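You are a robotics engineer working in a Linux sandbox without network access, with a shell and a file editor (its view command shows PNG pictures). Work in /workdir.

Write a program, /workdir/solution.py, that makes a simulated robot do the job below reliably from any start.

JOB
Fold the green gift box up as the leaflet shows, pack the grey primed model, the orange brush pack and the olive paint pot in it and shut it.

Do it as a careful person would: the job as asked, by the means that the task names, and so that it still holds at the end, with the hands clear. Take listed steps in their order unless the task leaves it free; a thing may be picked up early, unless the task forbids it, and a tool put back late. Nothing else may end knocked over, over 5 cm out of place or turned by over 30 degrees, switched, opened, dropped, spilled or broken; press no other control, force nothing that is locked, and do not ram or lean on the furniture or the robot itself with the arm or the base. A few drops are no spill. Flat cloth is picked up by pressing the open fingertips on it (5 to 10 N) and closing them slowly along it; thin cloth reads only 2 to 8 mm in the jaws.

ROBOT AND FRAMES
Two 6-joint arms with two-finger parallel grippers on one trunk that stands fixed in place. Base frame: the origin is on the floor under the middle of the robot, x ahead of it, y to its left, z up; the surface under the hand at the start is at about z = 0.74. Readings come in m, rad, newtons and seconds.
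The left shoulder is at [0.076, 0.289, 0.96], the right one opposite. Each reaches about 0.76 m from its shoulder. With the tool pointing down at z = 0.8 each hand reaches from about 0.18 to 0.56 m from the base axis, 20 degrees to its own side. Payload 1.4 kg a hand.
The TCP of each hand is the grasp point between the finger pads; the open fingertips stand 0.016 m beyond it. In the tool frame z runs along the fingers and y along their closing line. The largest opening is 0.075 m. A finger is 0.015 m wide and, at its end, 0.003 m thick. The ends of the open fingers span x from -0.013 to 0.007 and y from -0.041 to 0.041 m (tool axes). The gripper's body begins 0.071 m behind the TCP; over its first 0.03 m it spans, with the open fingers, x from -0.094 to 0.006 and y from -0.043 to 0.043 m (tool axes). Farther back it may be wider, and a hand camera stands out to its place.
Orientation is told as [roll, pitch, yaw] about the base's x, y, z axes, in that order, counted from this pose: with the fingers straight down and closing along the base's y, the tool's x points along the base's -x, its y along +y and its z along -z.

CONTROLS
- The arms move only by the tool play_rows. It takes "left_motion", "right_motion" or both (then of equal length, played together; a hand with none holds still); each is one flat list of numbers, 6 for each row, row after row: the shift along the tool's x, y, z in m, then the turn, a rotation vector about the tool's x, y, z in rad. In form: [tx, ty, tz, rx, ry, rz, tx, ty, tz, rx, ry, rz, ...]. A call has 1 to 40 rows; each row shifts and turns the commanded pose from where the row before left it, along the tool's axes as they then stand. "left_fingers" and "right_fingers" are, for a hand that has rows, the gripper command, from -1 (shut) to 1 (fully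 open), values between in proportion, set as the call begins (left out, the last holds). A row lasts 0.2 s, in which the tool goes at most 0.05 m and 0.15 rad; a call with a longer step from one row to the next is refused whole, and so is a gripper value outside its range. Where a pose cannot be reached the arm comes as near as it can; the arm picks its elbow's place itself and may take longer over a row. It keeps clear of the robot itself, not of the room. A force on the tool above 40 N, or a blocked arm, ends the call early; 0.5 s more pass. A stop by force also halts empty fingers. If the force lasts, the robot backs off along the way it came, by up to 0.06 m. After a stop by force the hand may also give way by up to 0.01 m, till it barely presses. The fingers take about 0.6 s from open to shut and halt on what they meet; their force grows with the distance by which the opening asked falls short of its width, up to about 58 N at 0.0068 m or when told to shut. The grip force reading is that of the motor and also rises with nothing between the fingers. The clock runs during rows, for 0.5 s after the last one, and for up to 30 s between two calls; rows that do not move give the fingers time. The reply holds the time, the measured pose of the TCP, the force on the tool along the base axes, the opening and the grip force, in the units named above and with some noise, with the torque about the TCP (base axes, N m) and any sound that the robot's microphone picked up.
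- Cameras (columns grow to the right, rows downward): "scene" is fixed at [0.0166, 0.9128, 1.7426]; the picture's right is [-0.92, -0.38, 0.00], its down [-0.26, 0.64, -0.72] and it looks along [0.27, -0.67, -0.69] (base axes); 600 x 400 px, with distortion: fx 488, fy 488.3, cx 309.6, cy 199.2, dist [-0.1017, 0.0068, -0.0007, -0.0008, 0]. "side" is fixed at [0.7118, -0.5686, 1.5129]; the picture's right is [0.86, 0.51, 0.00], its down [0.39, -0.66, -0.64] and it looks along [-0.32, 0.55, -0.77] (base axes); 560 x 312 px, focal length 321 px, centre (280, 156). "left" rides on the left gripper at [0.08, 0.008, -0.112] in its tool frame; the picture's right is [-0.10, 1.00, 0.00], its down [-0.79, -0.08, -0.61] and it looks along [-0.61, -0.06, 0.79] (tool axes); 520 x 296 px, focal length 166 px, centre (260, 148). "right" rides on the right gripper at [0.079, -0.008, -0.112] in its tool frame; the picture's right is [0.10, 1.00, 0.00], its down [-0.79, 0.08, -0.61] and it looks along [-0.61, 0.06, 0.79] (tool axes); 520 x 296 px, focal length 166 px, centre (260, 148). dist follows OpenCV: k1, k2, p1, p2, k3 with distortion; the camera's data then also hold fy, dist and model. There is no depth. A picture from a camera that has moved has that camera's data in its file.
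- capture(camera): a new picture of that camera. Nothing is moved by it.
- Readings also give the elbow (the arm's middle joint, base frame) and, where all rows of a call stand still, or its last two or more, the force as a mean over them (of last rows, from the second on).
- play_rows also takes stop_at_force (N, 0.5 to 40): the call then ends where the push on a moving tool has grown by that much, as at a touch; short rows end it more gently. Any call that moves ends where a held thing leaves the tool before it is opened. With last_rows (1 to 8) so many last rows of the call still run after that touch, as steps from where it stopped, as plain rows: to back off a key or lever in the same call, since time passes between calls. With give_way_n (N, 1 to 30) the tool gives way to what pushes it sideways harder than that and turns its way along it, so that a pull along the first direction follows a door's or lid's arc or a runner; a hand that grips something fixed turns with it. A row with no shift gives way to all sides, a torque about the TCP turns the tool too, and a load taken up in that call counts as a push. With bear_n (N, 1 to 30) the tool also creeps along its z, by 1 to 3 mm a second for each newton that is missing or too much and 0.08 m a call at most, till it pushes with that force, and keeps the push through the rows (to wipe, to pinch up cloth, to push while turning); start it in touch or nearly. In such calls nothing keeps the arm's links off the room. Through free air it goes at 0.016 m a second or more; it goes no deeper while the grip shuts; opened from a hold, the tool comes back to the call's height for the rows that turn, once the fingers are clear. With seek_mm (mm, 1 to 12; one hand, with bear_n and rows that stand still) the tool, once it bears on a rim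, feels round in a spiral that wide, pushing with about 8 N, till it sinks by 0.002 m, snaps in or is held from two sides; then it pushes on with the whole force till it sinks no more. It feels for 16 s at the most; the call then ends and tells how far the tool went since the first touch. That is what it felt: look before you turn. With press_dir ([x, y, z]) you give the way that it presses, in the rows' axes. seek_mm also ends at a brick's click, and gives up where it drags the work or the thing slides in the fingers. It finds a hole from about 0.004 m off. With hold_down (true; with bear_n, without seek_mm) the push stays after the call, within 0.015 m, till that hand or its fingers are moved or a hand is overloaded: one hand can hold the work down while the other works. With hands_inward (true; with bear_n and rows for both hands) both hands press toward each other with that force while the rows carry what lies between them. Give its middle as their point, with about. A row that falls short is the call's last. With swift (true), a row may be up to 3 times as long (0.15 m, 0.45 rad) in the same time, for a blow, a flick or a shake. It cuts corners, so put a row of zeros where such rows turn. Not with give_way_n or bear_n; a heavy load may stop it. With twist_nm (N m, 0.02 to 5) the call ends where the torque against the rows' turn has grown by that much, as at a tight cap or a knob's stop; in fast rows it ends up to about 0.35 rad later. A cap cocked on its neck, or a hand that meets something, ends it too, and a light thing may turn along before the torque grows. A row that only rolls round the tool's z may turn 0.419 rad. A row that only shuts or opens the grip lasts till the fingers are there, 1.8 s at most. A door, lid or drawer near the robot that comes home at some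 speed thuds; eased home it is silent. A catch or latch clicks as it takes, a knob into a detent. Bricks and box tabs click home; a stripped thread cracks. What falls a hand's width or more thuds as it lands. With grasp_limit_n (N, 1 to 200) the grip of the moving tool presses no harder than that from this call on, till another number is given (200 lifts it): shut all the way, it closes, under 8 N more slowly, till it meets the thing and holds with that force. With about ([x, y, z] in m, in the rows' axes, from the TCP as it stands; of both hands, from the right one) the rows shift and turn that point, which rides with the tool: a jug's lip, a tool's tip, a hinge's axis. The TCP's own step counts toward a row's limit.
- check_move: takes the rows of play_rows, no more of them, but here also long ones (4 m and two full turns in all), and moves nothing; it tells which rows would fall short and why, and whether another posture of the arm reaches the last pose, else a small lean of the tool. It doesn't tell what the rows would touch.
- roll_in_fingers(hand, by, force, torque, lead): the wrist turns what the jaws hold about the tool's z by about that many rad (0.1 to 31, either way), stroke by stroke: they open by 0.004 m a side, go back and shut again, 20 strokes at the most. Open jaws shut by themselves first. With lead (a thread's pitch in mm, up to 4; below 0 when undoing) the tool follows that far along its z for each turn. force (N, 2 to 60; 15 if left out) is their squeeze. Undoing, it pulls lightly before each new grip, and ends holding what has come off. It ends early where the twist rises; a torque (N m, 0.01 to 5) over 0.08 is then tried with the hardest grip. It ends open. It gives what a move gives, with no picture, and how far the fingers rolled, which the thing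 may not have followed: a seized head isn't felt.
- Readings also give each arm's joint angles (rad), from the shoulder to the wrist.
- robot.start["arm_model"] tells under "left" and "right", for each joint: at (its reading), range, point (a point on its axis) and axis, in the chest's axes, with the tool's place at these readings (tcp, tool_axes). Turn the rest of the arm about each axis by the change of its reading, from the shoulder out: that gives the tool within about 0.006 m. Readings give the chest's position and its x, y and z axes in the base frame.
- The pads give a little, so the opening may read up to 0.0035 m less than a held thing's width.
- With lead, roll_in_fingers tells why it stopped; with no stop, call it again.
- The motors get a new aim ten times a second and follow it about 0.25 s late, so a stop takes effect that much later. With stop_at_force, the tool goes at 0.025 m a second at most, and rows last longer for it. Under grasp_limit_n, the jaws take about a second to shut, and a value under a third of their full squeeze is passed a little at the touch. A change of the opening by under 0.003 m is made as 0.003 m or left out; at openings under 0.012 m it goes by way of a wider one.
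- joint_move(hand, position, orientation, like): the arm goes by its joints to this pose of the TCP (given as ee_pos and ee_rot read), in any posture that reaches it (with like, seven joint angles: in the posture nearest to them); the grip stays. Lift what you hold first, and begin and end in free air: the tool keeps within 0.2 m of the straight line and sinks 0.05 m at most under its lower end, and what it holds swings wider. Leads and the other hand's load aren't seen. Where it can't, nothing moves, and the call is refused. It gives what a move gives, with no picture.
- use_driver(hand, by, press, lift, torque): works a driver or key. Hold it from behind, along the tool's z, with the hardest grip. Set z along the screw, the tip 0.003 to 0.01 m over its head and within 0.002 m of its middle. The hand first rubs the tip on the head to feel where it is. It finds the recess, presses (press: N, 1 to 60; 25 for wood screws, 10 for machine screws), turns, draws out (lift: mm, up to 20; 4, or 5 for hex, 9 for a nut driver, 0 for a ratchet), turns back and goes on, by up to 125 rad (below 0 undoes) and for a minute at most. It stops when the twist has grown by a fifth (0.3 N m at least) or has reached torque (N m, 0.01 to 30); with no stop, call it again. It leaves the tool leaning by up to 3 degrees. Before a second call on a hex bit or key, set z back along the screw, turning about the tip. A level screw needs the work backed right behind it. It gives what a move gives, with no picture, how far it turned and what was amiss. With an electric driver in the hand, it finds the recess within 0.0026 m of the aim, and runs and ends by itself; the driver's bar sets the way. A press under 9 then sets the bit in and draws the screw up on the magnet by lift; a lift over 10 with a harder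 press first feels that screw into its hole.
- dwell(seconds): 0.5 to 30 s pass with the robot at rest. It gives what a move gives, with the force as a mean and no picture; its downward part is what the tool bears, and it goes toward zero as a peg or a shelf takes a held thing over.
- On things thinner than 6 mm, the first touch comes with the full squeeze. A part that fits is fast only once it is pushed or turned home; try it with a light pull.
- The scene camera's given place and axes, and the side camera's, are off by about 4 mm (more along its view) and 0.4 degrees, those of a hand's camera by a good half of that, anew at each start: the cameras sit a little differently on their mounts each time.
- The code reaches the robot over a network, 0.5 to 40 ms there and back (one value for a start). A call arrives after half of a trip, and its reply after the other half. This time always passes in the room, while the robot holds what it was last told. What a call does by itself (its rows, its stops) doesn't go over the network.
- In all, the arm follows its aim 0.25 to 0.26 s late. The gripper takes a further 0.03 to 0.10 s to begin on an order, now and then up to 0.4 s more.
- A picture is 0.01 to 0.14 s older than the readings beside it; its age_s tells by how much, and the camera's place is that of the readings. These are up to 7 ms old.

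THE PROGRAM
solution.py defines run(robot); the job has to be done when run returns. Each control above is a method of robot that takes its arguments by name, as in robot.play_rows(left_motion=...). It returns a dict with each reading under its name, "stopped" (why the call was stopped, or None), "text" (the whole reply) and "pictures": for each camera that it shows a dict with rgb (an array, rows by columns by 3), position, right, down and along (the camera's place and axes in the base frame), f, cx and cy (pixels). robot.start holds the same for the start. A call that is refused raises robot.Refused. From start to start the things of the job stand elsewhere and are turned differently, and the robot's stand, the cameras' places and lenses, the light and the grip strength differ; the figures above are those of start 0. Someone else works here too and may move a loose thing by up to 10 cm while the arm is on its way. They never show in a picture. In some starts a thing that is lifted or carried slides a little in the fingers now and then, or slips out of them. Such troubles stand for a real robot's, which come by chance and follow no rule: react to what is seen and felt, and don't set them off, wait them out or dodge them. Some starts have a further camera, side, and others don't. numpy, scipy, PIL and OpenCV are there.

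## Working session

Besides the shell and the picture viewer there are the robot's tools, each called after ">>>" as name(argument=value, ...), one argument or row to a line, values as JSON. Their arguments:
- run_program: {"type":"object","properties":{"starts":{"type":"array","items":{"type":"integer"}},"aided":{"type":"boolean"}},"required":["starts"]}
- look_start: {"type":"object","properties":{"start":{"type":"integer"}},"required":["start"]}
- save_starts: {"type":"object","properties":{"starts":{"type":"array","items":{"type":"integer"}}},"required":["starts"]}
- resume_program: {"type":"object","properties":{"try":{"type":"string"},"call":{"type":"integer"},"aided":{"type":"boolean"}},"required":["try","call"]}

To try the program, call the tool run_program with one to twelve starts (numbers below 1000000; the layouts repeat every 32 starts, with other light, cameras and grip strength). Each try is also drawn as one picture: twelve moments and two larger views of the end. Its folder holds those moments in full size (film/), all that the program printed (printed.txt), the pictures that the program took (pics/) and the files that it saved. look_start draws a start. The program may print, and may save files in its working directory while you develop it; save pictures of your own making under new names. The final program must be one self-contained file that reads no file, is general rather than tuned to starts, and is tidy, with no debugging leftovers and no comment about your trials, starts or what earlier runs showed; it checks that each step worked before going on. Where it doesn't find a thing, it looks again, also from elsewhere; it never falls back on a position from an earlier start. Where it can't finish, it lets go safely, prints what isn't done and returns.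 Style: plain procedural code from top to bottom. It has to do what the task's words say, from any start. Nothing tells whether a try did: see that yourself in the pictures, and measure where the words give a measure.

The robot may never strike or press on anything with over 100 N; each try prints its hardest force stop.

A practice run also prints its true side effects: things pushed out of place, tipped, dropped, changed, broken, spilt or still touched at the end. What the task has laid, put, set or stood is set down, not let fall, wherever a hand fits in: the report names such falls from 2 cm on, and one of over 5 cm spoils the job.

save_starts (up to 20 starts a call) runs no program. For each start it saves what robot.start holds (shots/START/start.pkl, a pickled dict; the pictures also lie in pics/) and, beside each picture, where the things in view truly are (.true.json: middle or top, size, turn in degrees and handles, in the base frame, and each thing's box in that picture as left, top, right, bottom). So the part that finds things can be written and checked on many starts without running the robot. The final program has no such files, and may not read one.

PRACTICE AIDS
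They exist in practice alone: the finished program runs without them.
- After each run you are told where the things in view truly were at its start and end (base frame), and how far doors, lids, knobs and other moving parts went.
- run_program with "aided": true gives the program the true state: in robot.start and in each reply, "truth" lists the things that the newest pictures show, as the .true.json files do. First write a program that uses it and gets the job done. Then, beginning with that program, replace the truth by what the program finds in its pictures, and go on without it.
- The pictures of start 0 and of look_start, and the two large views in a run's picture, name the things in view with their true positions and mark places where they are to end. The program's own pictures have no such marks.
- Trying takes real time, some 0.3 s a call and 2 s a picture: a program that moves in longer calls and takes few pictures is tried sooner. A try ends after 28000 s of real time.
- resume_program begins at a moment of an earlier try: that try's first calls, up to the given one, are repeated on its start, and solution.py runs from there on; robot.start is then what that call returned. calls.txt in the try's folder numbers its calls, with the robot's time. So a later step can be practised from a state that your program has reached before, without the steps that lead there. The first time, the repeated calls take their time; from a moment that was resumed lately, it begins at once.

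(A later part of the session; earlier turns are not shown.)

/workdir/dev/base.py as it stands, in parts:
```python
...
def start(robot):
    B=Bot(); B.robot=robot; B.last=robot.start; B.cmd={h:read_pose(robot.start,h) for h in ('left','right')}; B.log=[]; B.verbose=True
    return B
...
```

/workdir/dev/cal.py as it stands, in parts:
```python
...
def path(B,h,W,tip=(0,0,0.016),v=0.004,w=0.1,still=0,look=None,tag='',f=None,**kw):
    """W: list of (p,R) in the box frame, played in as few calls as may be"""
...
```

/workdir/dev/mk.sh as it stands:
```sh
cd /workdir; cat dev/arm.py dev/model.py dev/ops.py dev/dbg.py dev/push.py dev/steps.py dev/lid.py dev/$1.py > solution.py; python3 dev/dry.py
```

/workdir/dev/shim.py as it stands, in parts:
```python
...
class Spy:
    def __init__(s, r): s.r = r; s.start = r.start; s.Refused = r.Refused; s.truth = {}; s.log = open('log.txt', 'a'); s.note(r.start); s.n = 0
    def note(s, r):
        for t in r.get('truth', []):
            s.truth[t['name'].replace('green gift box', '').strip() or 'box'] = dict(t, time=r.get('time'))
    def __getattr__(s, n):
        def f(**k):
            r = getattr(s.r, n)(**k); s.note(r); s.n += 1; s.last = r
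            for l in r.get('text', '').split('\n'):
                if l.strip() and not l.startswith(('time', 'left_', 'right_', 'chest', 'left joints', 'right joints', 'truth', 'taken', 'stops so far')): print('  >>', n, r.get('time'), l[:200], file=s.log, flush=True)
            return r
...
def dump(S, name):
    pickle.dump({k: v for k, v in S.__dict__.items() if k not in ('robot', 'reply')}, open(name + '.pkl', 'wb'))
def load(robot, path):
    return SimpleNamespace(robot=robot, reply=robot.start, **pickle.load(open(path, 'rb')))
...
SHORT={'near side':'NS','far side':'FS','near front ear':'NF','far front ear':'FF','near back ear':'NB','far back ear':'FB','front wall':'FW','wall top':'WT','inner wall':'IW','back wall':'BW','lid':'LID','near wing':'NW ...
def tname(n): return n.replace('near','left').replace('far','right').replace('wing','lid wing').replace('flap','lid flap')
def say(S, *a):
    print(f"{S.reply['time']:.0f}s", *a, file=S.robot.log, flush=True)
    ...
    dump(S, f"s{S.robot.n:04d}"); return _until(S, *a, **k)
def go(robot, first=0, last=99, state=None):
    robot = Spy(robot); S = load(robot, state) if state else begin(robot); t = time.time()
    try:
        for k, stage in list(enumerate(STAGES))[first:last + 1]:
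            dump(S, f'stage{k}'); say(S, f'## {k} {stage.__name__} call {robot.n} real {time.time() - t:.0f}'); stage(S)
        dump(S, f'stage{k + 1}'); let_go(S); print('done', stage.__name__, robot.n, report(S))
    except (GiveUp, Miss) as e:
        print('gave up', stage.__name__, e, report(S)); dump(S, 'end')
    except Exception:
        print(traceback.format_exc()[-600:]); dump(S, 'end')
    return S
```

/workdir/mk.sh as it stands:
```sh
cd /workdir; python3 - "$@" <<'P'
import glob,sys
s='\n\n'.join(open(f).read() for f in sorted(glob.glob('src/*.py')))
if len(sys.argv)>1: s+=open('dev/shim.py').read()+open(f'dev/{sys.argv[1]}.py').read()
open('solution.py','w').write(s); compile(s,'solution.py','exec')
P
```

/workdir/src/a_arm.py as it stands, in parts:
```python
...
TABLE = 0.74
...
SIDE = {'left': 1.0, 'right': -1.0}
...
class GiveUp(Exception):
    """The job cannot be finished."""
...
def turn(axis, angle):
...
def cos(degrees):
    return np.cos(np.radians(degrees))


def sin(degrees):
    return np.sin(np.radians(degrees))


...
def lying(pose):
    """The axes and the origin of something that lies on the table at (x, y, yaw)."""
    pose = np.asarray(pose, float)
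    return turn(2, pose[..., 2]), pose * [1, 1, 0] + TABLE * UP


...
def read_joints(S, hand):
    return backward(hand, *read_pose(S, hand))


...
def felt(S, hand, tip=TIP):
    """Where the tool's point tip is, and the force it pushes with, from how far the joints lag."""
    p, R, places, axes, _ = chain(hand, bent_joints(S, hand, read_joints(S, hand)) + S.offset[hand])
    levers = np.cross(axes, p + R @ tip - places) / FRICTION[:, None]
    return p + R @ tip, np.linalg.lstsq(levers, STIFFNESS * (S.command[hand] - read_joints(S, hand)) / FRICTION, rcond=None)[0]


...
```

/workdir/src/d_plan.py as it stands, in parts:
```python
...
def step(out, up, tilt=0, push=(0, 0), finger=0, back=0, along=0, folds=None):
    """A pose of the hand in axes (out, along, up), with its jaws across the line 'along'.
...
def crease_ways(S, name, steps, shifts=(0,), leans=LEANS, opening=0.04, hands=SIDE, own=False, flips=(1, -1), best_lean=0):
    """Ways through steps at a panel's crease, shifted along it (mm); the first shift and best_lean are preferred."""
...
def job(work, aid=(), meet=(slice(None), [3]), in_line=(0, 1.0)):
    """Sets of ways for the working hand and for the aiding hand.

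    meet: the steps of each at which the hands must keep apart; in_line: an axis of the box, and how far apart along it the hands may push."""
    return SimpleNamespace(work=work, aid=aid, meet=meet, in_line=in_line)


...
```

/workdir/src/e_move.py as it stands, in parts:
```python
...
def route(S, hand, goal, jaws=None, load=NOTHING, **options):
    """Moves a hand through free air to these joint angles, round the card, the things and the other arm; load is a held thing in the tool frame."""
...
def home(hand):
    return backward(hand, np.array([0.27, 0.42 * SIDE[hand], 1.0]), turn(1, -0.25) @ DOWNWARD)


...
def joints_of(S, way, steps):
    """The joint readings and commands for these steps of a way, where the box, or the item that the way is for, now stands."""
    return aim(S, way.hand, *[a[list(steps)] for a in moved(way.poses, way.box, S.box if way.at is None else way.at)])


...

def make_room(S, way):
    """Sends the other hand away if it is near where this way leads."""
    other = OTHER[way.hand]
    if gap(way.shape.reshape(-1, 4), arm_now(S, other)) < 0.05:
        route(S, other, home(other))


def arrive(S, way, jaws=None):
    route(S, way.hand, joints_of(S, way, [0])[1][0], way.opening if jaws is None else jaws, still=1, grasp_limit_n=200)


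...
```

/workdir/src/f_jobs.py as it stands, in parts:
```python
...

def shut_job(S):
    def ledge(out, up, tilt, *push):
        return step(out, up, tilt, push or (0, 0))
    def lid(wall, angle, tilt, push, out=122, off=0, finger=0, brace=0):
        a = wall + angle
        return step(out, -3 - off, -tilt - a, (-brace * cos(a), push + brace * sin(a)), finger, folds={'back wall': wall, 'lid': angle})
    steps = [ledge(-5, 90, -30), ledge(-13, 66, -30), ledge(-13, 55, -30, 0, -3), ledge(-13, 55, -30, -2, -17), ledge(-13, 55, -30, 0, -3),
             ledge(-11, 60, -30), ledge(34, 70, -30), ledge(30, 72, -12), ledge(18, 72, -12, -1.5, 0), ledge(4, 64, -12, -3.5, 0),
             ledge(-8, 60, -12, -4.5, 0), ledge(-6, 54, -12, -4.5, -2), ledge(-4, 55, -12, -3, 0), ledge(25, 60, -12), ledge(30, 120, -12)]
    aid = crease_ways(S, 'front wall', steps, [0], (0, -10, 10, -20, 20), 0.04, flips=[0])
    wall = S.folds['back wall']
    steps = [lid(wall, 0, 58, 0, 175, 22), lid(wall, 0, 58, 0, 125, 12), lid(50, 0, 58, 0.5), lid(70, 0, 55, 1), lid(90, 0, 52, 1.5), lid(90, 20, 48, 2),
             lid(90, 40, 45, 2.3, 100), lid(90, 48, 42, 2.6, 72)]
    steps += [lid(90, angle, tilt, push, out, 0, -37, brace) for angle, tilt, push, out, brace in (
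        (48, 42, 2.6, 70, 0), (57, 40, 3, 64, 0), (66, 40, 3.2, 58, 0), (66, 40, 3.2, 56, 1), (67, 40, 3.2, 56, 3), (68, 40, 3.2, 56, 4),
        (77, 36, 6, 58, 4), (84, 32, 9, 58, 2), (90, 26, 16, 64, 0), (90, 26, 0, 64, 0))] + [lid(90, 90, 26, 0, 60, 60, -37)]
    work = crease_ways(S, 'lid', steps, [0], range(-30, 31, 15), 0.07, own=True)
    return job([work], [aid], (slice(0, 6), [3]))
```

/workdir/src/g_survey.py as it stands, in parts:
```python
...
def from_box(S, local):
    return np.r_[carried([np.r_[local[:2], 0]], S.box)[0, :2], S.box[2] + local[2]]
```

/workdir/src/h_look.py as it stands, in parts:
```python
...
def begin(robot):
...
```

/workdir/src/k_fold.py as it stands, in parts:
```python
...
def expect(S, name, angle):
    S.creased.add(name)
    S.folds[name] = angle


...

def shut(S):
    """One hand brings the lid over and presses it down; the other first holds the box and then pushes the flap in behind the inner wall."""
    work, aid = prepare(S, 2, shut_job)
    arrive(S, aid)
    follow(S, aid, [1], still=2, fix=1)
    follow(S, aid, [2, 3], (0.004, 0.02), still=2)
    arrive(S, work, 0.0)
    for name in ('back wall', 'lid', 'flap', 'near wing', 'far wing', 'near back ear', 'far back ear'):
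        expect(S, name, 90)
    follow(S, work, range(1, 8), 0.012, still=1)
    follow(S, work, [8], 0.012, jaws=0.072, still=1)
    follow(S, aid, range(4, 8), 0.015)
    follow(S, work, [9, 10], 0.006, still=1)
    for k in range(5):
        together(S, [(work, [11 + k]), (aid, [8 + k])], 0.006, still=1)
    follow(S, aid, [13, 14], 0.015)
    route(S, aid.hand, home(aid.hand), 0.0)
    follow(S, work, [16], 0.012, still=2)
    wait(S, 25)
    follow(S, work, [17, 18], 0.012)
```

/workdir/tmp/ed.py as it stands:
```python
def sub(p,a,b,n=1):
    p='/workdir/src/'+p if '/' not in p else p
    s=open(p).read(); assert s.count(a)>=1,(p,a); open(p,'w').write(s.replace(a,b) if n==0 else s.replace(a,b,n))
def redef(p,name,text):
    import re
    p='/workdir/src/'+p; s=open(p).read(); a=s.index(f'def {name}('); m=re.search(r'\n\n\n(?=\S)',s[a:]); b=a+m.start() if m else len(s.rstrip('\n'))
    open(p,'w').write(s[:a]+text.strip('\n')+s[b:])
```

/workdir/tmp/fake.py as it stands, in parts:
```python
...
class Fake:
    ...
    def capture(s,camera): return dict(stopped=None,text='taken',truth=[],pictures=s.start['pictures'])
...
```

```bash
cd /workdir; python3 - <<'P'
s=open('dev/shim.py').read()
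s=s.replace("""            r = getattr(s.r, n)(**k); s.note(r); s.n += 1; s.last = r
""","""            r = getattr(s.r, n)(**k); s.note(r); s.n += 1; s.last = r
            if n != 'capture': print(s.n, f"{r['time']:.1f}", n, *[f"{h[0]} {np.array(r[h + '_ee_pos']) * 1e3 // 1} F{np.round(r[h + '_contact_force'])} w{r[h + '_gripper_width'] * 1e3:.1f}" for h in SIDE], r.get('heard', ''), file=s.read, flush=True)
""").replace("s.log = open('log.txt', 'a');","s.log = open('log.txt', 'a'); s.read = open('readings.txt', 'a');")
s=s.replace("""    pickle.dump({k: v for k, v in S.__dict__.items() if k not in ('robot', 'reply')}, open(name + '.pkl', 'wb'))""",
"""    pickle.dump({**{k: v for k, v in S.__dict__.items() if k not in ('robot', 'reply')}, 'when': S.reply['time']}, open(name + '.pkl', 'wb'))""")
s=s.replace("def go(robot,","""def start_no(): return os.getcwd().split('_start')[-1]
def find_state(robot):
    import glob
    for f in sorted(glob.glob(f'/workdir/runs/*_start{start_no()}/s*.pkl'))[::-1]:
        if os.path.getsize(f) and abs(pickle.load(open(f, 'rb')).get('when', -9) - robot.start['time']) < 0.35: return f
SNAPS = []
def snap(S, label='', cams=('scene', 'side')):
    ims = []; keep = S.reply
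    for c in cams:
        try: p = S.robot.capture(camera=c)['pictures'][c]
        except Exception: continue
        A = np.c_[p['right'], p['down'], p['along']]; l = (np.r_[S.box[:2], TABLE + 0.06] - p['position']) @ A; u, v = p['f'] * l[:2] / l[2] + [p['cx'], p['cy']]; r = p['f'] * 0.2 / l[2]
        ims.append(cv2.warpAffine(np.uint8(p['rgb']), np.array([[120 / r, 0, 120 - u * 120 / r], [0, 120 / r, 120 - v * 120 / r]]), (240, 240), flags=cv2.INTER_CUBIC))
    im = np.concatenate(ims); cv2.putText(im, str(label), (2, 14), 0, 0.5, (255, 255, 0)); SNAPS.append(im)
    rows = [np.concatenate((SNAPS[k:k + 6] + [0 * im] * 6)[:6], 1) for k in range(0, len(SNAPS), 6)]; cv2.imwrite('snaps.png', np.concatenate(rows)[..., ::-1])
    T = S.robot.truth; b = T.get('box'); M = turn(2, S.box[2]); out = []
    for h in SIDE:
        p, f = felt(S, h); out.append(f"{h[0]} {((p - lying(S.box)[1]) @ M * 1e3).round().astype(int)} f{(f @ M).round(1)}")
    say(S, label, f"box {b['centre'][0]:.3f} {b['centre'][1]:.3f} {b['centre'][2]:.3f} {b['yaw']:.0f}", *[f"{SHORT[n]}{T[tname(n)]['now']:.0f}" for n in WATCH if tname(n) in T], *out)
WATCH = ['back wall', 'lid', 'flap', 'near wing', 'far wing', 'near back ear', 'far back ear']
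def go(robot,""")
s=s.replace("S = load(robot, state) if state else begin(robot)","S = load(robot, state or find_state(robot)) if first else begin(robot)")
open('dev/shim.py','w').write(s)
P
cat > dev/r2.py <<'P'
_follow, _together = follow, together
def follow(S, way, steps, *a, **k):
    if TR[0] and way.hand == 'left' and len(steps) > 2:
        for j in steps: follow(S, way, [j], *a, **k)
        return
    _follow(S, way, steps, *a, **k)
    if TR[0] and (way.hand == 'left' or 3 in steps or 7 in steps): snap(S, f'{way.hand[0]}{list(steps)[-1]}')
def together(S, parts, *a, **k):
    _together(S, parts, *a, **k)
    if TR[0]: snap(S, f't{parts[0][1]}')
TR = [0]
_prepare = prepare
def prepare(S, *a):
    r = _prepare(S, *a); TR[0] = 1; return r
def run(robot): go(robot, 10, 10, f'/workdir/runs/092_start{start_no()}/stage10.pkl')
P
./mk.sh r2
```

```text
(no output)
```

>>> resume_program(
  try="092_start11",
  call=628,
  aided=true,
)

```text
start 11: the program ran to its end; ended at 1406 s after 82 calls; force stops 0; side effects: none; picture: runs/093_start11/film.png
truly, at the start (base frame, m): green gift box middle [0.366, 0.139, 0.741], turned 11.0 degrees; grey primed model middle [0.558, -0.133, 0.757], turned -138.0 degrees; green gift box inside top [0.366, 0.14, 0.743], turned 11.0 degrees; orange brush pack middle [0.289, -0.173, 0.75], turned -138.0 degrees; olive paint pot middle [0.384, -0.155, 0.756], turned 176.0 degrees; green gift box left side middle [0.252, 0.116, 0.741], turned to 0.0 degrees (shut 90.0, open 0.0); green gift box front wall middle [0.386, 0.039, 0.741], turned to -0.0 degrees (shut 90.0, open 0.0); green gift box left front ear middle [0.272, 0.016, 0.741], turned to -0.0 degrees (shut 90.0, open 0.0); green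 gift box wall top middle [0.391, 0.012, 0.741], turned to -0.0 degrees (shut 90.0, open 0.0); green gift box back wall middle [0.347, 0.238, 0.741], turned to -0.0 degrees (shut 90.0, open 0.0); green gift box left back ear middle [0.233, 0.215, 0.741], turned to 0.0 degrees (shut 90.0, open 0.0); green gift box inner wall middle [0.397, -0.015, 0.741], turned to 0.0 degrees (shut 90.0, open 0.0); green gift box right side middle [0.48, 0.161, 0.741], turned to 0.0 degrees (shut 90.0, open 0.0); green gift box right front ear middle [0.5, 0.061, 0.741], turned to -0.0 degrees (shut 90.0, open 0.0); green gift box right back ear middle [0.461, 0.26, 0.741], turned to 0.0 degrees (shut 90.0, open 0.0); green gift box lid middle [0.328, 0.332, 0.741], turned to 0.0 degrees (shut 90.0, open 0.0)
truly, at the end (base frame, m): blue box lid middle [0.386, -0.595, 0.757], turned -90.0 degrees; green gift box back wall middle [0.393, 0.106, 0.766], turned to 87.5 degrees (shut 90.0, open 0.0)
truly, parts that move: green gift box left side turns from 90 (shut) to 0 (open) degrees: 0 at the start, 0 to 161.2 on the way, 90.2 at the end; green gift box front wall turns from 90 (shut) to 0 (open) degrees: -0 at the start, -3.7 to 90.5 on the way, 89.4 at the end; green gift box left front ear turns from 90 (shut) to 0 (open) degrees: -0 at the start, -74.3 to 129.7 on the way, 90 at the end; green gift box wall top turns from 90 (shut) to 0 (open) degrees: -0 at the start, -1.2 to 95.5 on the way, 92.7 at the end; green gift box back wall turns from 90 (shut) to 0 (open) degrees: -0 at the start, -1.8 to 90.5 on the way, 87.5 at the end; green gift box left back ear turns from 90 (shut) to 0 (open) degrees: 0 at the start, -74.7 to 150.1 on the way, 89.4 at the end; green gift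 box inner wall turns from 90 (shut) to 0 (open) degrees: 0 at the start, -3.7 to 109.6 on the way, 86.5 at the end; green gift box right side turns from 90 (shut) to 0 (open) degrees: 0 at the start, 0 to 146.5 on the way, 89.7 at the end
done shut_box 82 box 0.413 0.044 17 off [-0.2 12.8  2.2] NB=86(89) FB=90 BW=87 LID=92 NW=90 FWi=91 FL=90(86)
```

```bash
cd /workdir; cut -c1-200 runs/093_start11/log.txt
```

```text
1293s ## 10 shut_box call 0 real 0
1293s shut
1293s   best_place 0.80 [0.42  0.04  0.297]
1293s move_box [0.42  0.04  0.297]
1308s   look box 0.416 0.045 17 off [-0.3 14.3  2.4] NB=90 FB=89 BW=19 LID=-5(-1) NW=90 FWi=90 FL=65(60)
1311s   prepare l2:0.80 r0:0.80
1320s r3 box 0.416 0.030 0.741 15 BW17 LID-1 FL60 NW89 FWi90 NB89 FB87 l [-27 197 205] f[-0.4 -0.2 -0.1] r [ -2 -65  51] f[  0.1   1.7 -15.2]
1326s l1 box 0.416 0.030 0.741 15 BW17 LID-1 FL60 NW89 FWi90 NB89 FB87 l [  0 249  45] f[ 1.4 -2.8 -1.6] r [ -2 -65  50] f[  0.1   1.6 -15.1]
1329s l2 box 0.416 0.030 0.741 15 BW47 LID3 FL60 NW89 FWi90 NB89 FB87 l [  1 192 130] f[ 0.9 -3.6 -1.1] r [ -2 -65  50] f[  0.1   1.6 -15.1]
1331s l3 box 0.416 0.030 0.741 15 BW65 LID6 FL60 NW89 FWi90 NB89 FB87 l [ -2 140 163] f[ 0.8 -4.  -1.5] r [ -2 -64  50] f[  0.1   1.6 -15.1]
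1333s l4 box 0.416 0.030 0.741 15 BW84 LID8 FL60 NW89 FWi90 NB89 FB87 l [ -2  80 175] f[ 0.2 -2.4 -1.4] r [ -2 -64  50] f[  0.1   1.6 -15.1]
1334s l5 box 0.416 0.030 0.741 15 BW90 LID18 FL60 NW89 FWi90 NB90 FB87 l [ -2  39 167] f[ 0.  -2.8 -1.6] r [ -2 -64  50] f[  0.1   1.6 -15.1]
1336s l6 box 0.416 0.030 0.741 15 BW90 LID38 FL60 NW89 FWi90 NB90 FB90 l [ -1  14 135] f[-0.  -2.9 -3.2] r [ -2 -64  50] f[  0.1   1.6 -15.1]
1338s l7 box 0.416 0.030 0.741 15 BW90 LID45 FL60 NW89 FWi90 NB90 FB90 l [  0  22 109] f[-0.1 -2.5 -4. ] r [ -2 -64  50] f[  0.1   1.6 -15.1]
1339s l8 box 0.416 0.030 0.741 15 BW90 LID46 FL60 NW89 FWi90 NB90 FB90 l [ 0 52 81] f[ 0.1 -2.3 -4. ] r [ -2 -64  50] f[  0.    1.6 -15.1]
1343s r7 box 0.416 0.030 0.741 15 BW90 LID46 FL60 NW89 FWi90 NB90 FB90 l [ 0 52 79] f[-0.  -1.9 -3.5] r [  -1 -106   71] f[-0.2 -0.6  0.7]
1345s l10 box 0.416 0.030 0.741 15 BW90 LID63 FL60 NW89 FWi90 NB90 FB90 l [ 0 52 58] f[ 0.  -1.8 -4.8] r [  -1 -106   70] f[-0.2 -0.6  0.7]
1346s t[11] box 0.416 0.030 0.741 15 BW90 LID63 FL60 NW89 FWi90 NB90 FB90 l [ 0 51 58] f[ 0.2 -2.  -4.4] r [ -2 -93  73] f[ 0.5  1.2 -0.4]
1348s t[12] box 0.416 0.030 0.741 15 BW90 LID60 FL90 NW89 FWi90 NB90 FB90 l [-1 51 59] f[ 0.2 -4.9 -6.7] r [ -2 -77  65] f[0.4 2.8 0.3]
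1350s t[13] box 0.417 0.029 0.741 15 BW90 LID60 FL113 NW89 FWi90 NB90 FB90 l [-1 51 60] f[ 0.4 -6.4 -7.3] r [ -2 -61  62] f[0.1 3.2 0.7]
1351s t[14] box 0.417 0.026 0.741 15 BW90 LID67 FL119 NW89 FWi90 NB90 FB90 l [ 0 45 55] f[  0.2  -5.  -10. ] r [ -4 -64  46] f[-0.7  2.2  1.9]
1353s t[15] box 0.417 0.025 0.741 14 BW90 LID72 FL120 NW89 FWi90 NB90 FB90 l [ 0 45 52] f[  0.3  -3.2 -14.4] r [ -6 -67  45] f[-0.3  0.7  3.9]
1361s l16 box 0.413 0.031 0.741 15 BW88 LID94 FL85 NW89 FWi89 NB90 FB90 l [-2 54 37] f[ -0.4  -0.1 -20. ] r [-259 -409  253] f[ 0.3 -0.3 -1.6]
1390s l18 box 0.413 0.031 0.741 15 BW88 LID94 FL86 NW89 FWi89 NB89 FB89 l [-2 53 95] f[ 0.1 -0.3 -0.1] r [-260 -409  252] f[ 0.4 -0.3 -1.5]
1397s   look box 0.413 0.044 17 off [-0.2 12.8  2.2] NB=86(89) FB=90 BW=87 LID=92 NW=90 FWi=91 FL=90(86)
1397s let_go
```

View /workdir/runs/093_start11/snaps.png

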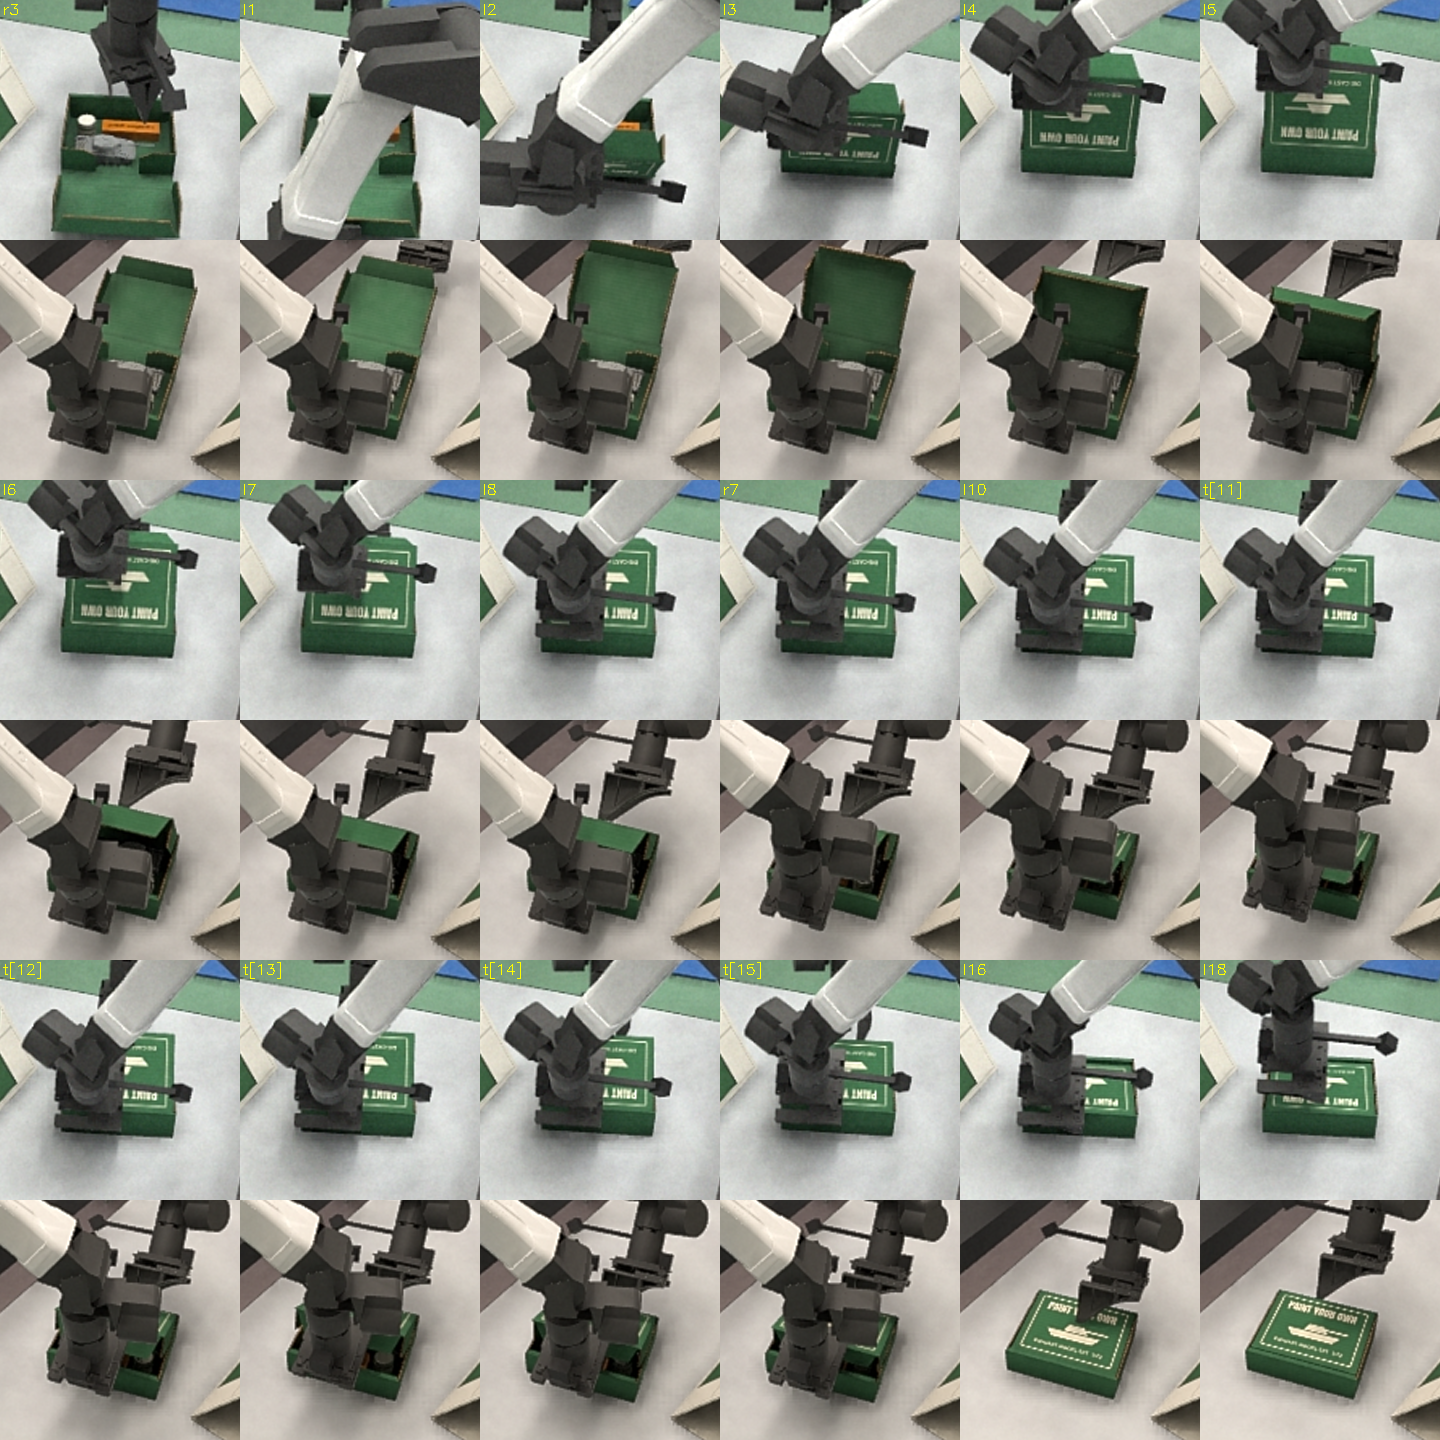

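```bash
cd /workdir; cat > tmp/e.py <<'P'
exec(open('/workdir/tmp/ed.py').read())
redef('f_jobs.py','shut_job','''
def shut_job(S):
    def edge(inward, up, tilt, *push):
        """A step of the fingertips' leading edge, counted inward from the front wall."""
        return step(7.5 * cos(tilt) - inward, up + 7.5 * sin(tilt), tilt, push or (0, 0))
    def lid(wall, angle, tilt, push, out=122, off=0, finger=0, brace=0):
        a = wall + angle
        return step(out, -3 - off, -tilt - a, (-brace * cos(a), push + brace * sin(a)), finger, folds={'back wall': wall, 'lid': angle})
    def span(angle, tilt, push, brace=0):
        """One finger on the lid and the other behind the back wall."""
        return lid(90, angle, tilt, push, (73 * cos(tilt) - 1.4 + 3 * cos(angle)) / sin(angle), 0, -37, brace)
    steps = [edge(11, 94, -30), edge(19, 70, -30), edge(19, 59, -30, 0, -3), edge(19, 59, -30, -2, -17), edge(19, 59, -30, 0, -3),
             edge(17, 64, -30), edge(-28, 74, -30), edge(-26, 76, -4), edge(-12, 75, -4), edge(-3, 70, -4, -3, 0), edge(8, 65, -4, -3.2, 0),
             edge(10, 64, -4, -3.2, 1), edge(16, 62, -32, -3.5, 0.5), edge(16, 62, -32, -4, 1.5), edge(5, 64, -32), edge(-20, 70, -32), edge(-30, 120, -20)]
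    aid = crease_ways(S, 'front wall', steps, [0], (0, -10, 10, -20, 20), 0.04, flips=[0])
    wall = S.folds['back wall']
    steps = [lid(wall, 0, 58, 0, 175, 22), lid(wall, 0, 58, 0, 125, 12), lid(50, 0, 58, 0.5), lid(70, 0, 55, 1), lid(90, 0, 52, 1.5), lid(90, 20, 48, 2),
             lid(90, 40, 45, 2.3, 100), lid(90, 48, 42, 3, 72), lid(90, 48, 42, 3, 70, 0, -37), span(58, 41, 4), span(67, 40, 4.5),
             span(67, 40, 4.5, 2.5), span(68, 40, 4.5, 3), span(73, 40, 6.5, 3), span(74, 40, 6, 3), span(80, 37, 8, 3), span(86, 32, 9, 1),
             span(90, 26, 16), span(90, 26, 0), lid(90, 90, 26, 0, 60, 60, -37)]
    work = crease_ways(S, 'lid', steps, [0], range(-30, 31, 15), 0.07, own=True)
    return job([work], [aid], (slice(0, 6), [3]))
''')
sub('e_move.py','''def make_room(S, way):''','''def steer(S, parts, speed=0.008):
    """Like together, but after each step both hands make up for how far they have fallen short, and keep that up through the next steps."""
    aims = {way.hand: joints_of(S, way, steps) for way, steps in parts}
    extra = dict.fromkeys(aims, 0)
    for k in np.repeat(range(len(parts[0][1])), 2):
        play(S, {hand: [command[k] + extra[hand]] for hand, (_, command) in aims.items()}, speed, still=1)
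        extra = {hand: extra[hand] + 0.6 * (rest[k] - read_joints(S, hand)) for hand, (rest, _) in aims.items()}


def make_room(S, way):''')
redef('k_fold.py','shut','''
def shut(S):
    """One hand brings the lid over and presses it down; the other first holds the box and then pushes the flap in behind the inner wall."""
    work, aid = prepare(S, 2, shut_job)
    arrive(S, aid)
    follow(S, aid, [1], still=2, fix=1)
    follow(S, aid, [2, 3], (0.004, 0.02), still=2)
    arrive(S, work, 0.0)
    for name in ('back wall', 'lid', 'flap', 'near wing', 'far wing', 'near back ear', 'far back ear'):
        expect(S, name, 90)
    follow(S, work, range(1, 8), 0.012, still=1)
    follow(S, work, [8], 0.012, jaws=0.072, still=1)
    follow(S, aid, range(4, 8), 0.015)
    follow(S, work, [9], 0.006)
    steer(S, [(work, range(10, 17)), (aid, range(8, 15))])
    follow(S, aid, [15, 16], 0.015)
    route(S, aid.hand, home(aid.hand), 0.0)
    follow(S, work, [17], 0.012, still=2)
    wait(S, 25)
    follow(S, work, [18, 19], 0.012)
''')
P
python3 tmp/e.py
cat > dev/r2.py <<'P'
_play, _steer = play, steer
TR = [0]
def play(S, goals, *a, **k):
    _play(S, goals, *a, **k)
    if TR[0]:
        TR[0] += 1
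        if TR[0] % 2: snap(S, TR[0] // 2, ('side',))
def steer(S, *a, **k):
    TR[0] = 1; S.box = from_box(S, ERR); _steer(S, *a, **k); TR[0] = 0
_wait = wait
def wait(S, t): snap(S, 'w', ('side',)); raise GiveUp('enough')
ERR = (0, 0, 0)
def run(robot): go(robot, 10, 10, f'/workdir/runs/092_start{start_no()}/stage10.pkl')
P
./mk.sh r2
```

```text
(no output)
```

>>> resume_program(
  try="092_start11",
  call=628,
  aided=true,
)

```text
start 11: the program ran to its end; ended at 1363 s after 47 calls; force stops 0; side effects: gift lid is still touched; picture: runs/094_start11/film.png
truly, at the start (base frame, m): green gift box middle [0.366, 0.139, 0.741], turned 11.0 degrees; grey primed model middle [0.558, -0.133, 0.757], turned -138.0 degrees; green gift box inside top [0.366, 0.14, 0.743], turned 11.0 degrees; orange brush pack middle [0.289, -0.173, 0.75], turned -138.0 degrees; olive paint pot middle [0.384, -0.155, 0.756], turned 176.0 degrees; green gift box left side middle [0.252, 0.116, 0.741], turned to 0.0 degrees (shut 90.0, open 0.0); green gift box front wall middle [0.386, 0.039, 0.741], turned to -0.0 degrees (shut 90.0, open 0.0); green gift box left front ear middle [0.272, 0.016, 0.741], turned to -0.0 degrees (shut 90.0, open 0.0); green gift box wall top middle [0.391, 0.012, 0.741], turned to -0.0 degrees (shut 90.0, open 0.0); green gift box back wall middle [0.347, 0.238, 0.741], turned to -0.0 degrees (shut 90.0, open 0.0); green gift box left back ear middle [0.233, 0.215, 0.741], turned to 0.0 degrees (shut 90.0, open 0.0); green gift box inner wall middle [0.397, -0.015, 0.741], turned to 0.0 degrees (shut 90.0, open 0.0); green gift box right side middle [0.48, 0.161, 0.741], turned to 0.0 degrees (shut 90.0, open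 0.0); green gift box right front ear middle [0.5, 0.061, 0.741], turned to -0.0 degrees (shut 90.0, open 0.0); green gift box right back ear middle [0.461, 0.26, 0.741], turned to 0.0 degrees (shut 90.0, open 0.0); green gift box lid middle [0.328, 0.332, 0.741], turned to 0.0 degrees (shut 90.0, open 0.0)
truly, at the end (base frame, m): green gift box middle [0.413, 0.032, 0.741], turned 14.0 degrees; grey primed model middle [0.412, 0.065, 0.76], turned -76.0 degrees; orange brush pack middle [0.4, 0.001, 0.753], turned -166.0 degrees; olive paint pot middle [0.474, 0.024, 0.759], turned -107.0 degrees; green gift box back wall middle [0.394, 0.106, 0.766], turned to 90.2 degrees (shut 90.0, open 0.0); green gift box lid middle [0.412, 0.036, 0.787], turned to 92.5 degrees (shut 90.0, open 0.0); green gift box right back ear middle [0.457, 0.119, 0.766], turned to 89.7 degrees (shut 90.0, open 0.0); green gift box left back ear middle [0.333, 0.087, 0.766], turned to 89.7 degrees (shut 90.0, open 0.0); green gift box right lid wing middle [0.497, 0.056, 0.768], turned to 89.1 degrees (shut 90.0, open 0.0); green gift box left lid wing middle [0.328, 0.013, 0.768], turned to 88.5 degrees (shut 90.0, open 0.0); green gift box right side middle [0.502, 0.054, 0.766], turned to 89.7 degrees (shut 90.0, open 0.0); green gift box left side middle [0.325, 0.009, 0.766], turned to 90.2 degrees (shut 90.0, open 0.0); green gift box lid flap middle [0.43, -0.033, 0.764], turned to 87.0 degrees (shut 90.0, open 0.0); green gift box inner wall middle [0.43, -0.036, 0.766], turned to 86.6 degrees (shut 90.0, open 0.0); green gift box wall top middle [0.431, -0.039, 0.79], turned to 93.2 degrees (shut 90.0, open 0.0); green gift box front wall middle [0.432, -0.043, 0.766], turned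 to 89.5 degrees (shut 90.0, open 0.0)
truly, parts that move: green gift box left side turns from 90 (shut) to 0 (open) degrees: 0 at the start, 0 to 90.2 on the way, 90.2 at the end; green gift box front wall turns from 90 (shut) to 0 (open) degrees: -0 at the start, -0 to 90.5 on the way, 89.5 at the end; green gift box left front ear turns from 90 (shut) to 0 (open) degrees: -0 at the start, -0 to -0 on the way, -0 at the end; green gift box wall top turns from 90 (shut) to 0 (open) degrees: -0 at the start, -0 to 93.3 on the way, 93.2 at the end; green gift box back wall turns from 90 (shut) to 0 (open) degrees: -0 at the start, -0 to 90.6 on the way, 90.2 at the end; green gift box left back ear turns from 90 (shut) to 0 (open) degrees: 0 at the start, 0 to 90.4 on the way, 89.7 at the end; green gift box inner wall turns from 90 (shut) to 0 (open) degrees: 0 at the start, 0 to 103.3 on the way, 86.6 at the end; green gift box right side turns from 90 (shut) to 0 (open) degrees: 0 at the start, 0 to 89.7 on the way, 89.7 at the end
gave up shut_box enough box 0.417 0.044 17 off [ 3.6 12.3  3.3] NB=90 FB=90 BW=90 LID=90(92) NW=90 FWi=90 FL=90(87)
```

```bash
cd /workdir; cut -c1-200 runs/094_start11/log.txt | tail -n +5
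```

```text
1308s   look box 0.417 0.044 17 off [-0.4 14.3  2.3] NB=90 FB=89 BW=19 LID=-4(-0) NW=90 FWi=90 FL=64(60)
1311s   prepare l2:0.80 r0:0.80
1341s 1 box 0.421 0.025 0.741 15 BW90 LID62 FL49 NW89 FWi90 NB90 FB90 l [ 3 45 58] f[  0.3  -4.6 -11.3] r [  -1 -103   75] f[-0.3  1.1 -0.2]
1344s 2 box 0.421 0.025 0.741 15 BW90 LID60 FL77 NW89 FWi90 NB90 FB90 l [ 3 45 59] f[ -0.   -5.6 -12.9] r [ -2 -91  61] f[-0.4  4.1  3.7]
1346s 3 box 0.421 0.024 0.741 15 BW90 LID58 FL98 NW89 FWi90 NB90 FB90 l [ 2 46 62] f[  0.4  -8.3 -17. ] r [ -2 -77  61] f[-0.6  4.6  4.9]
1348s 4 box 0.421 0.024 0.741 15 BW90 LID68 FL115 NW89 FWi90 NB90 FB90 l [ 4 44 52] f[ -0.1  -5.4 -17.3] r [ -2 -72  65] f[-0.5  3.4  5.5]
1351s 5 box 0.413 0.032 0.741 14 BW88 LID95 FL84 NW88 FWi89 NB90 FB89 l [ 0 55 31] f[-1.1  0.1 -6.8] r [  3 -54  75] f[-0.3 -0.5  0.2]
1353s 6 box 0.413 0.032 0.741 14 BW88 LID95 FL84 NW88 FWi89 NB90 FB89 l [ 0 56 32] f[-1.4 -0.7 -7. ] r [  2 -62  66] f[ 0.1 -0.4 -0. ]
1356s 7 box 0.413 0.032 0.741 14 BW88 LID95 FL84 NW88 FWi89 NB90 FB90 l [-1 56 34] f[ -1.5  -2.3 -10.7] r [ -2 -89  52] f[-0.3  0.   0.5]
1363s w box 0.413 0.032 0.741 14 BW90 LID92 FL87 NW88 FWi89 NB90 FB90 l [-1 56 38] f[ -0.4  -0.7 -20.4] r [-257 -406  250] f[-0.4 -0.1  0.3]
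1363s !! GiveUp enough ['shut:1799', 'wait:2000']
```

```bash
cd /workdir; cat > tmp/e.py <<'P'
exec(open('/workdir/tmp/ed.py').read())
s=open('/workdir/src/f_jobs.py').read()
a=s.index("             edge(17, 64, -30), edge(-28"); b=s.index("    aid = crease_ways(S, 'front wall', steps, [0], (0, -10")
s=s[:a]+'''             edge(17, 64, -30), edge(-24, 76, -25), edge(-22, 114, -10), edge(-16, 110, -10), edge(2, 94, -10, -0.5, -0.5), edge(10, 86, -16, -4, -1.5),
             edge(20, 81, -25, -5.5, -1), edge(19.5, 70, -33, -5.5, -1), edge(19, 61, -38, -5.5, -1), edge(12, 61, -38, -3, 1), edge(-20, 70, -32), edge(-30, 120, -20)]
'''+s[b:]
a=s.index("             span(67, 40, 4.5, 2.5)"); b=s.index("             span(90, 26, 16)")
s=s[:a]+'''             span(67, 40, 4.5, 0.5), span(67, 40, 4.5, 4), span(68, 40, 4.5, 5.5), span(73, 40, 4.5, 5.5), span(78, 38, 5, 5.5), span(85, 33, 9, 2.5),
'''+s[b:]
open('/workdir/src/f_jobs.py','w').write(s)
P
python3 tmp/e.py; ./mk.sh r2
```

```text
(no output)
```

>>> resume_program(
  try="092_start11",
  call=628,
  aided=true,
)

```text
start 11: the program ran to its end; ended at 1362 s after 47 calls; force stops 0; side effects: gift lid is still touched; picture: runs/095_start11/film.png
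truly, at the start (base frame, m): green gift box middle [0.366, 0.139, 0.741], turned 11.0 degrees; grey primed model middle [0.558, -0.133, 0.757], turned -138.0 degrees; green gift box inside top [0.366, 0.14, 0.743], turned 11.0 degrees; orange brush pack middle [0.289, -0.173, 0.75], turned -138.0 degrees; olive paint pot middle [0.384, -0.155, 0.756], turned 176.0 degrees; green gift box left side middle [0.252, 0.116, 0.741], turned to 0.0 degrees (shut 90.0, open 0.0); green gift box front wall middle [0.386, 0.039, 0.741], turned to -0.0 degrees (shut 90.0, open 0.0); green gift box left front ear middle [0.272, 0.016, 0.741], turned to -0.0 degrees (shut 90.0, open 0.0); green gift box wall top middle [0.391, 0.012, 0.741], turned to -0.0 degrees (shut 90.0, open 0.0); green gift box back wall middle [0.347, 0.238, 0.741], turned to -0.0 degrees (shut 90.0, open 0.0); green gift box left back ear middle [0.233, 0.215, 0.741], turned to 0.0 degrees (shut 90.0, open 0.0); green gift box inner wall middle [0.397, -0.015, 0.741], turned to 0.0 degrees (shut 90.0, open 0.0); green gift box right side middle [0.48, 0.161, 0.741], turned to 0.0 degrees (shut 90.0, open 0.0); green gift box right front ear middle [0.5, 0.061, 0.741], turned to -0.0 degrees (shut 90.0, open 0.0); green gift box right back ear middle [0.461, 0.26, 0.741], turned to 0.0 degrees (shut 90.0, open 0.0); green gift box lid middle [0.328, 0.332, 0.741], turned to 0.0 degrees (shut 90.0, open 0.0)
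truly, at the end (base frame, m): green gift box middle [0.417, 0.027, 0.741], turned 15.0 degrees; grey primed model middle [0.415, 0.061, 0.76], turned -75.0 degrees; orange brush pack middle [0.404, -0.004, 0.753], turned -166.0 degrees; olive paint pot middle [0.478, 0.019, 0.759], turned -107.0 degrees; green gift box back wall middle [0.398, 0.101, 0.766], turned to 90.4 degrees (shut 90.0, open 0.0); green gift box lid middle [0.416, 0.032, 0.794], turned to 87.1 degrees (shut 90.0, open 0.0); green gift box right back ear middle [0.46, 0.114, 0.766], turned to 89.9 degrees (shut 90.0, open 0.0); green gift box left back ear middle [0.337, 0.082, 0.766], turned to 89.9 degrees (shut 90.0, open 0.0); green gift box right lid wing middle [0.501, 0.05, 0.775], turned to 89.4 degrees (shut 90.0, open 0.0); green gift box left lid wing middle [0.333, 0.005, 0.775], turned to 88.7 degrees (shut 90.0, open 0.0); green gift box right side middle [0.506, 0.051, 0.766], turned to 89.6 degrees (shut 90.0, open 0.0); green gift box left side middle [0.329, 0.004, 0.766], turned to 90.2 degrees (shut 90.0, open 0.0); green gift box inner wall middle [0.435, -0.04, 0.766], turned to 86.4 degrees (shut 90.0, open 0.0); green gift box wall top middle [0.436, -0.044, 0.79], turned to 92.8 degrees (shut 90.0, open 0.0); green gift box front wall middle [0.437, -0.047, 0.766], turned to 89.4 degrees (shut 90.0, open 0.0); green gift box lid flap middle [0.439, -0.056, 0.79], turned to 22.4 degrees (shut 90.0, open 0.0)
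truly, parts that move: green gift box left side turns from 90 (shut) to 0 (open) degrees: 0 at the start, 0 to 90.2 on the way, 90.2 at the end; green gift box front wall turns from 90 (shut) to 0 (open) degrees: -0 at the start, -0 to 90.5 on the way, 89.4 at the end; green gift box left front ear turns from 90 (shut) to 0 (open) degrees: -0 at the start, -0 to -0 on the way, -0 at the end; green gift box wall top turns from 90 (shut) to 0 (open) degrees: -0 at the start, -0 to 92.8 on the way, 92.8 at the end; green gift box back wall turns from 90 (shut) to 0 (open) degrees: -0 at the start, -0 to 90.6 on the way, 90.4 at the end; green gift box left back ear turns from 90 (shut) to 0 (open) degrees: 0 at the start, 0 to 90.4 on the way, 89.9 at the end; green gift box inner wall turns from 90 (shut) to 0 (open) degrees: 0 at the start, 0 to 103.3 on the way, 86.4 at the end; green gift box right side turns from 90 (shut) to 0 (open) degrees: 0 at the start, 0 to 89.6 on the way, 89.6 at the end
gave up shut_box enough box 0.417 0.043 17 off [ 0.2 16.3  2.4] NB=90 FB=90 BW=90 LID=90(87) NW=90 FWi=90 FL=90(34)
```

```bash
cd /workdir; cut -c1-200 runs/095_start11/log.txt | tail -n +6
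```

```text
1311s   prepare l2:0.80 r0:0.80
1341s 1 box 0.416 0.030 0.741 15 BW90 LID83 FL54 NW89 FWi90 NB90 FB90 l [-2 52 39] f[ 0.1 -0.7 -4.7] r [   0 -100  111] f[ 0.3  0.2 -0.6]
1343s 2 box 0.416 0.030 0.741 15 BW90 LID78 FL53 NW89 FWi90 NB90 FB90 l [-1 55 45] f[-0.1 -1.2 -2. ] r [  1 -81  93] f[ 0.2  0.3 -0.6]
1346s 3 box 0.417 0.028 0.741 15 BW89 LID76 FL53 NW89 FWi90 NB90 FB90 l [-1 50 50] f[ 0.1 -2.7 -0.8] r [ -2 -63  88] f[-0.1  0.  -0.4]
1348s 4 box 0.417 0.027 0.741 15 BW88 LID80 FL53 NW89 FWi90 NB90 FB89 l [-1 50 50] f[ 0.  -2.6  0.4] r [ -1 -59  83] f[ 0.   1.1 -0.8]
1350s 5 box 0.417 0.027 0.741 15 BW88 LID86 FL47 NW89 FWi90 NB90 FB90 l [-1 49 50] f[ 0.3 -3.9 -1.9] r [ -1 -62  66] f[-0.2  0.7 -0.3]
1352s 6 box 0.417 0.027 0.741 15 BW87 LID89 FL36 NW89 FWi89 NB89 FB89 l [ 2 49 44] f[ 0.1 -4.1 -3.9] r [  0 -62  63] f[ 0.6  1.3 -2.5]
1355s 7 box 0.417 0.027 0.741 15 BW90 LID87 FL34 NW89 FWi89 NB90 FB90 l [ 0 49 39] f[-0.1 -1.6 -9.9] r [  2 -73  58] f[-0.2 -0.3  0.1]
1362s w box 0.417 0.027 0.741 15 BW90 LID87 FL34 NW89 FWi89 NB90 FB90 l [ 0 49 42] f[ -0.1  -0.3 -21. ] r [-257 -404  250] f[-0.3 -0.  -0. ]
1362s !! GiveUp enough ['shut:1799', 'wait:2000']
```

```bash
cd /workdir; sed -n 14,36p runs/095_start11/readings.txt | cut -c1-150
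```

```text
16 1317.2 play_rows l [338. 215. 961.] F[-1. -0.  0.] w0.0 r [439. -39. 825.] F[-1.  0.  1.] w40.0 
17 1320.1 play_rows l [338. 215. 961.] F[-0. -1. -0.] w0.0 r [434. -44. 802.] F[-0. -2. 16.] w40.0 
18 1324.1 play_rows l [329. 334. 797.] F[1. 1. 0.] w0.0 r [434. -44. 801.] F[ 0. -2. 16.] w40.0 
19 1332.5 play_rows l [410.  53. 862.] F[-0. -0.  2.] w0.0 r [434. -43. 801.] F[ 0. -1. 16.] w40.0 
20 1334.0 play_rows l [403.  82. 832.] F[0. 0. 2.] w72.2 r [434. -43. 801.] F[-1. -1. 17.] w40.0 
21 1337.3 play_rows l [403.  82. 832.] F[-0. -0.  1.] w72.2 r [447. -76. 868.] F[ 1.  0. -1.] w40.0 
22 1338.4 play_rows l [403.  81. 829.] F[-3.  3.  9.] w72.0 r [447. -76. 868.] F[ 1.  0. -1.] w40.0 
23 1339.5 play_rows l [403.  80. 828.] F[-3.  5. 15.] w71.7 r [446. -70. 868.] F[ 1. -0. -0.] w40.0 
24 1340.7 play_rows l [400.  82. 790.] F[2. 0. 3.] w72.4 r [446. -70. 867.] F[-3. -0. -0.] w40.0 
26 1342.2 play_rows l [400.  84. 793.] F[ 0. -1.  0.] w72.2 r [440. -52. 852.] F[ 0. -1.  0.] w40.0 
27 1343.1 play_rows l [400.  85. 797.] F[1. 0. 0.] w72.2 r [442. -52. 850.] F[2. 0. 1.] w40.0 
29 1344.7 play_rows l [401.  81. 801.] F[-0.  0. -0.] w72.2 r [434. -34. 844.] F[1. 2. 1.] w40.0 
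30 1345.8 play_rows l [402.  80. 803.] F[-0.  2. -1.] w72.2 r [435. -37. 843.] F[-3. -0.  1.] w40.0 
32 1347.0 play_rows l [402.  79. 803.] F[-0.  1. -2.] w72.2 r [436. -34. 839.] F[ 0. -1.  1.] w40.0 
33 1347.9 play_rows l [402.  80. 803.] F[-1.  2. -0.] w72.2 r [436. -35. 838.] F[ 0. -2.  2.] w40.0 
35 1349.2 play_rows l [403.  80. 802.] F[-2.  1.  1.] w72.2 r [438. -39. 823.] F[-0.  0.  1.] w40.0 
36 1350.2 play_rows l [403.  80. 802.] F[-1.  0.  1.] w72.2 r [437. -39. 821.] F[ 1. -1.  2.] w40.0 
38 1351.3 play_rows l [405.  80. 797.] F[-1.  2.  1.] w72.2 r [438. -39. 817.] F[-5. -2.  4.] w40.0 
39 1352.2 play_rows l [405.  80. 796.] F[0. 2. 0.] w72.2 r [439. -40. 816.] F[-2. -1.  4.] w40.0 
41 1354.0 play_rows l [403.  80. 790.] F[-4.  3.  7.] w72.4 r [445. -49. 812.] F[-0.  0.  0.] w40.0 
42 1354.9 play_rows l [403.  79. 790.] F[-2.  0.  6.] w72.4 r [443. -49. 812.] F[-1. -0.  1.] w40.0 
44 1356.9 play_rows l [403.  79. 790.] F[-2.  0.  6.] w72.4 r [449. -84. 873.] F[-1. -0. -1.] w40.0 
45 1360.5 play_rows l [403.  79. 790.] F[-1.  2.  7.] w72.4 r [ 271. -418. 1000.] F[ 1. -0.  0.] w0.0 
```

```bash
cd /workdir; cat > tmp/e.py <<'P'
exec(open('/workdir/tmp/ed.py').read())
sub('f_jobs.py',"lid(90, 40, 45, 2.3, 100), lid(90, 48, 42, 3, 72), lid(90, 48, 42, 3, 70, 0, -37), span(58, 41, 4), span(67, 40, 4.5),",
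 "lid(90, 38, 45, 2.3, 95), lid(90, 46, 42, 3, 62), lid(90, 46, 42, 3, 60, 0, -37), lid(90, 58, 41, 3, 58, 0, -37), span(66, 40, 3),")
sub('f_jobs.py',"span(67, 40, 4.5, 0.5), span(67, 40, 4.5, 4), span(68, 40, 4.5, 5.5), span(73, 40, 4.5, 5.5), span(78, 38, 5, 5.5), span(85, 33, 9, 2.5),",
 "span(67, 40, 3, 0.5), span(67, 40, 2, 4), span(68, 40, 2.5, 5.5), span(73, 40, 3, 5.5), span(78, 38, 4, 5.5), span(85, 33, 8, 2.5),")
P
python3 tmp/e.py; ./mk.sh r2
```

```text
(no output)
```

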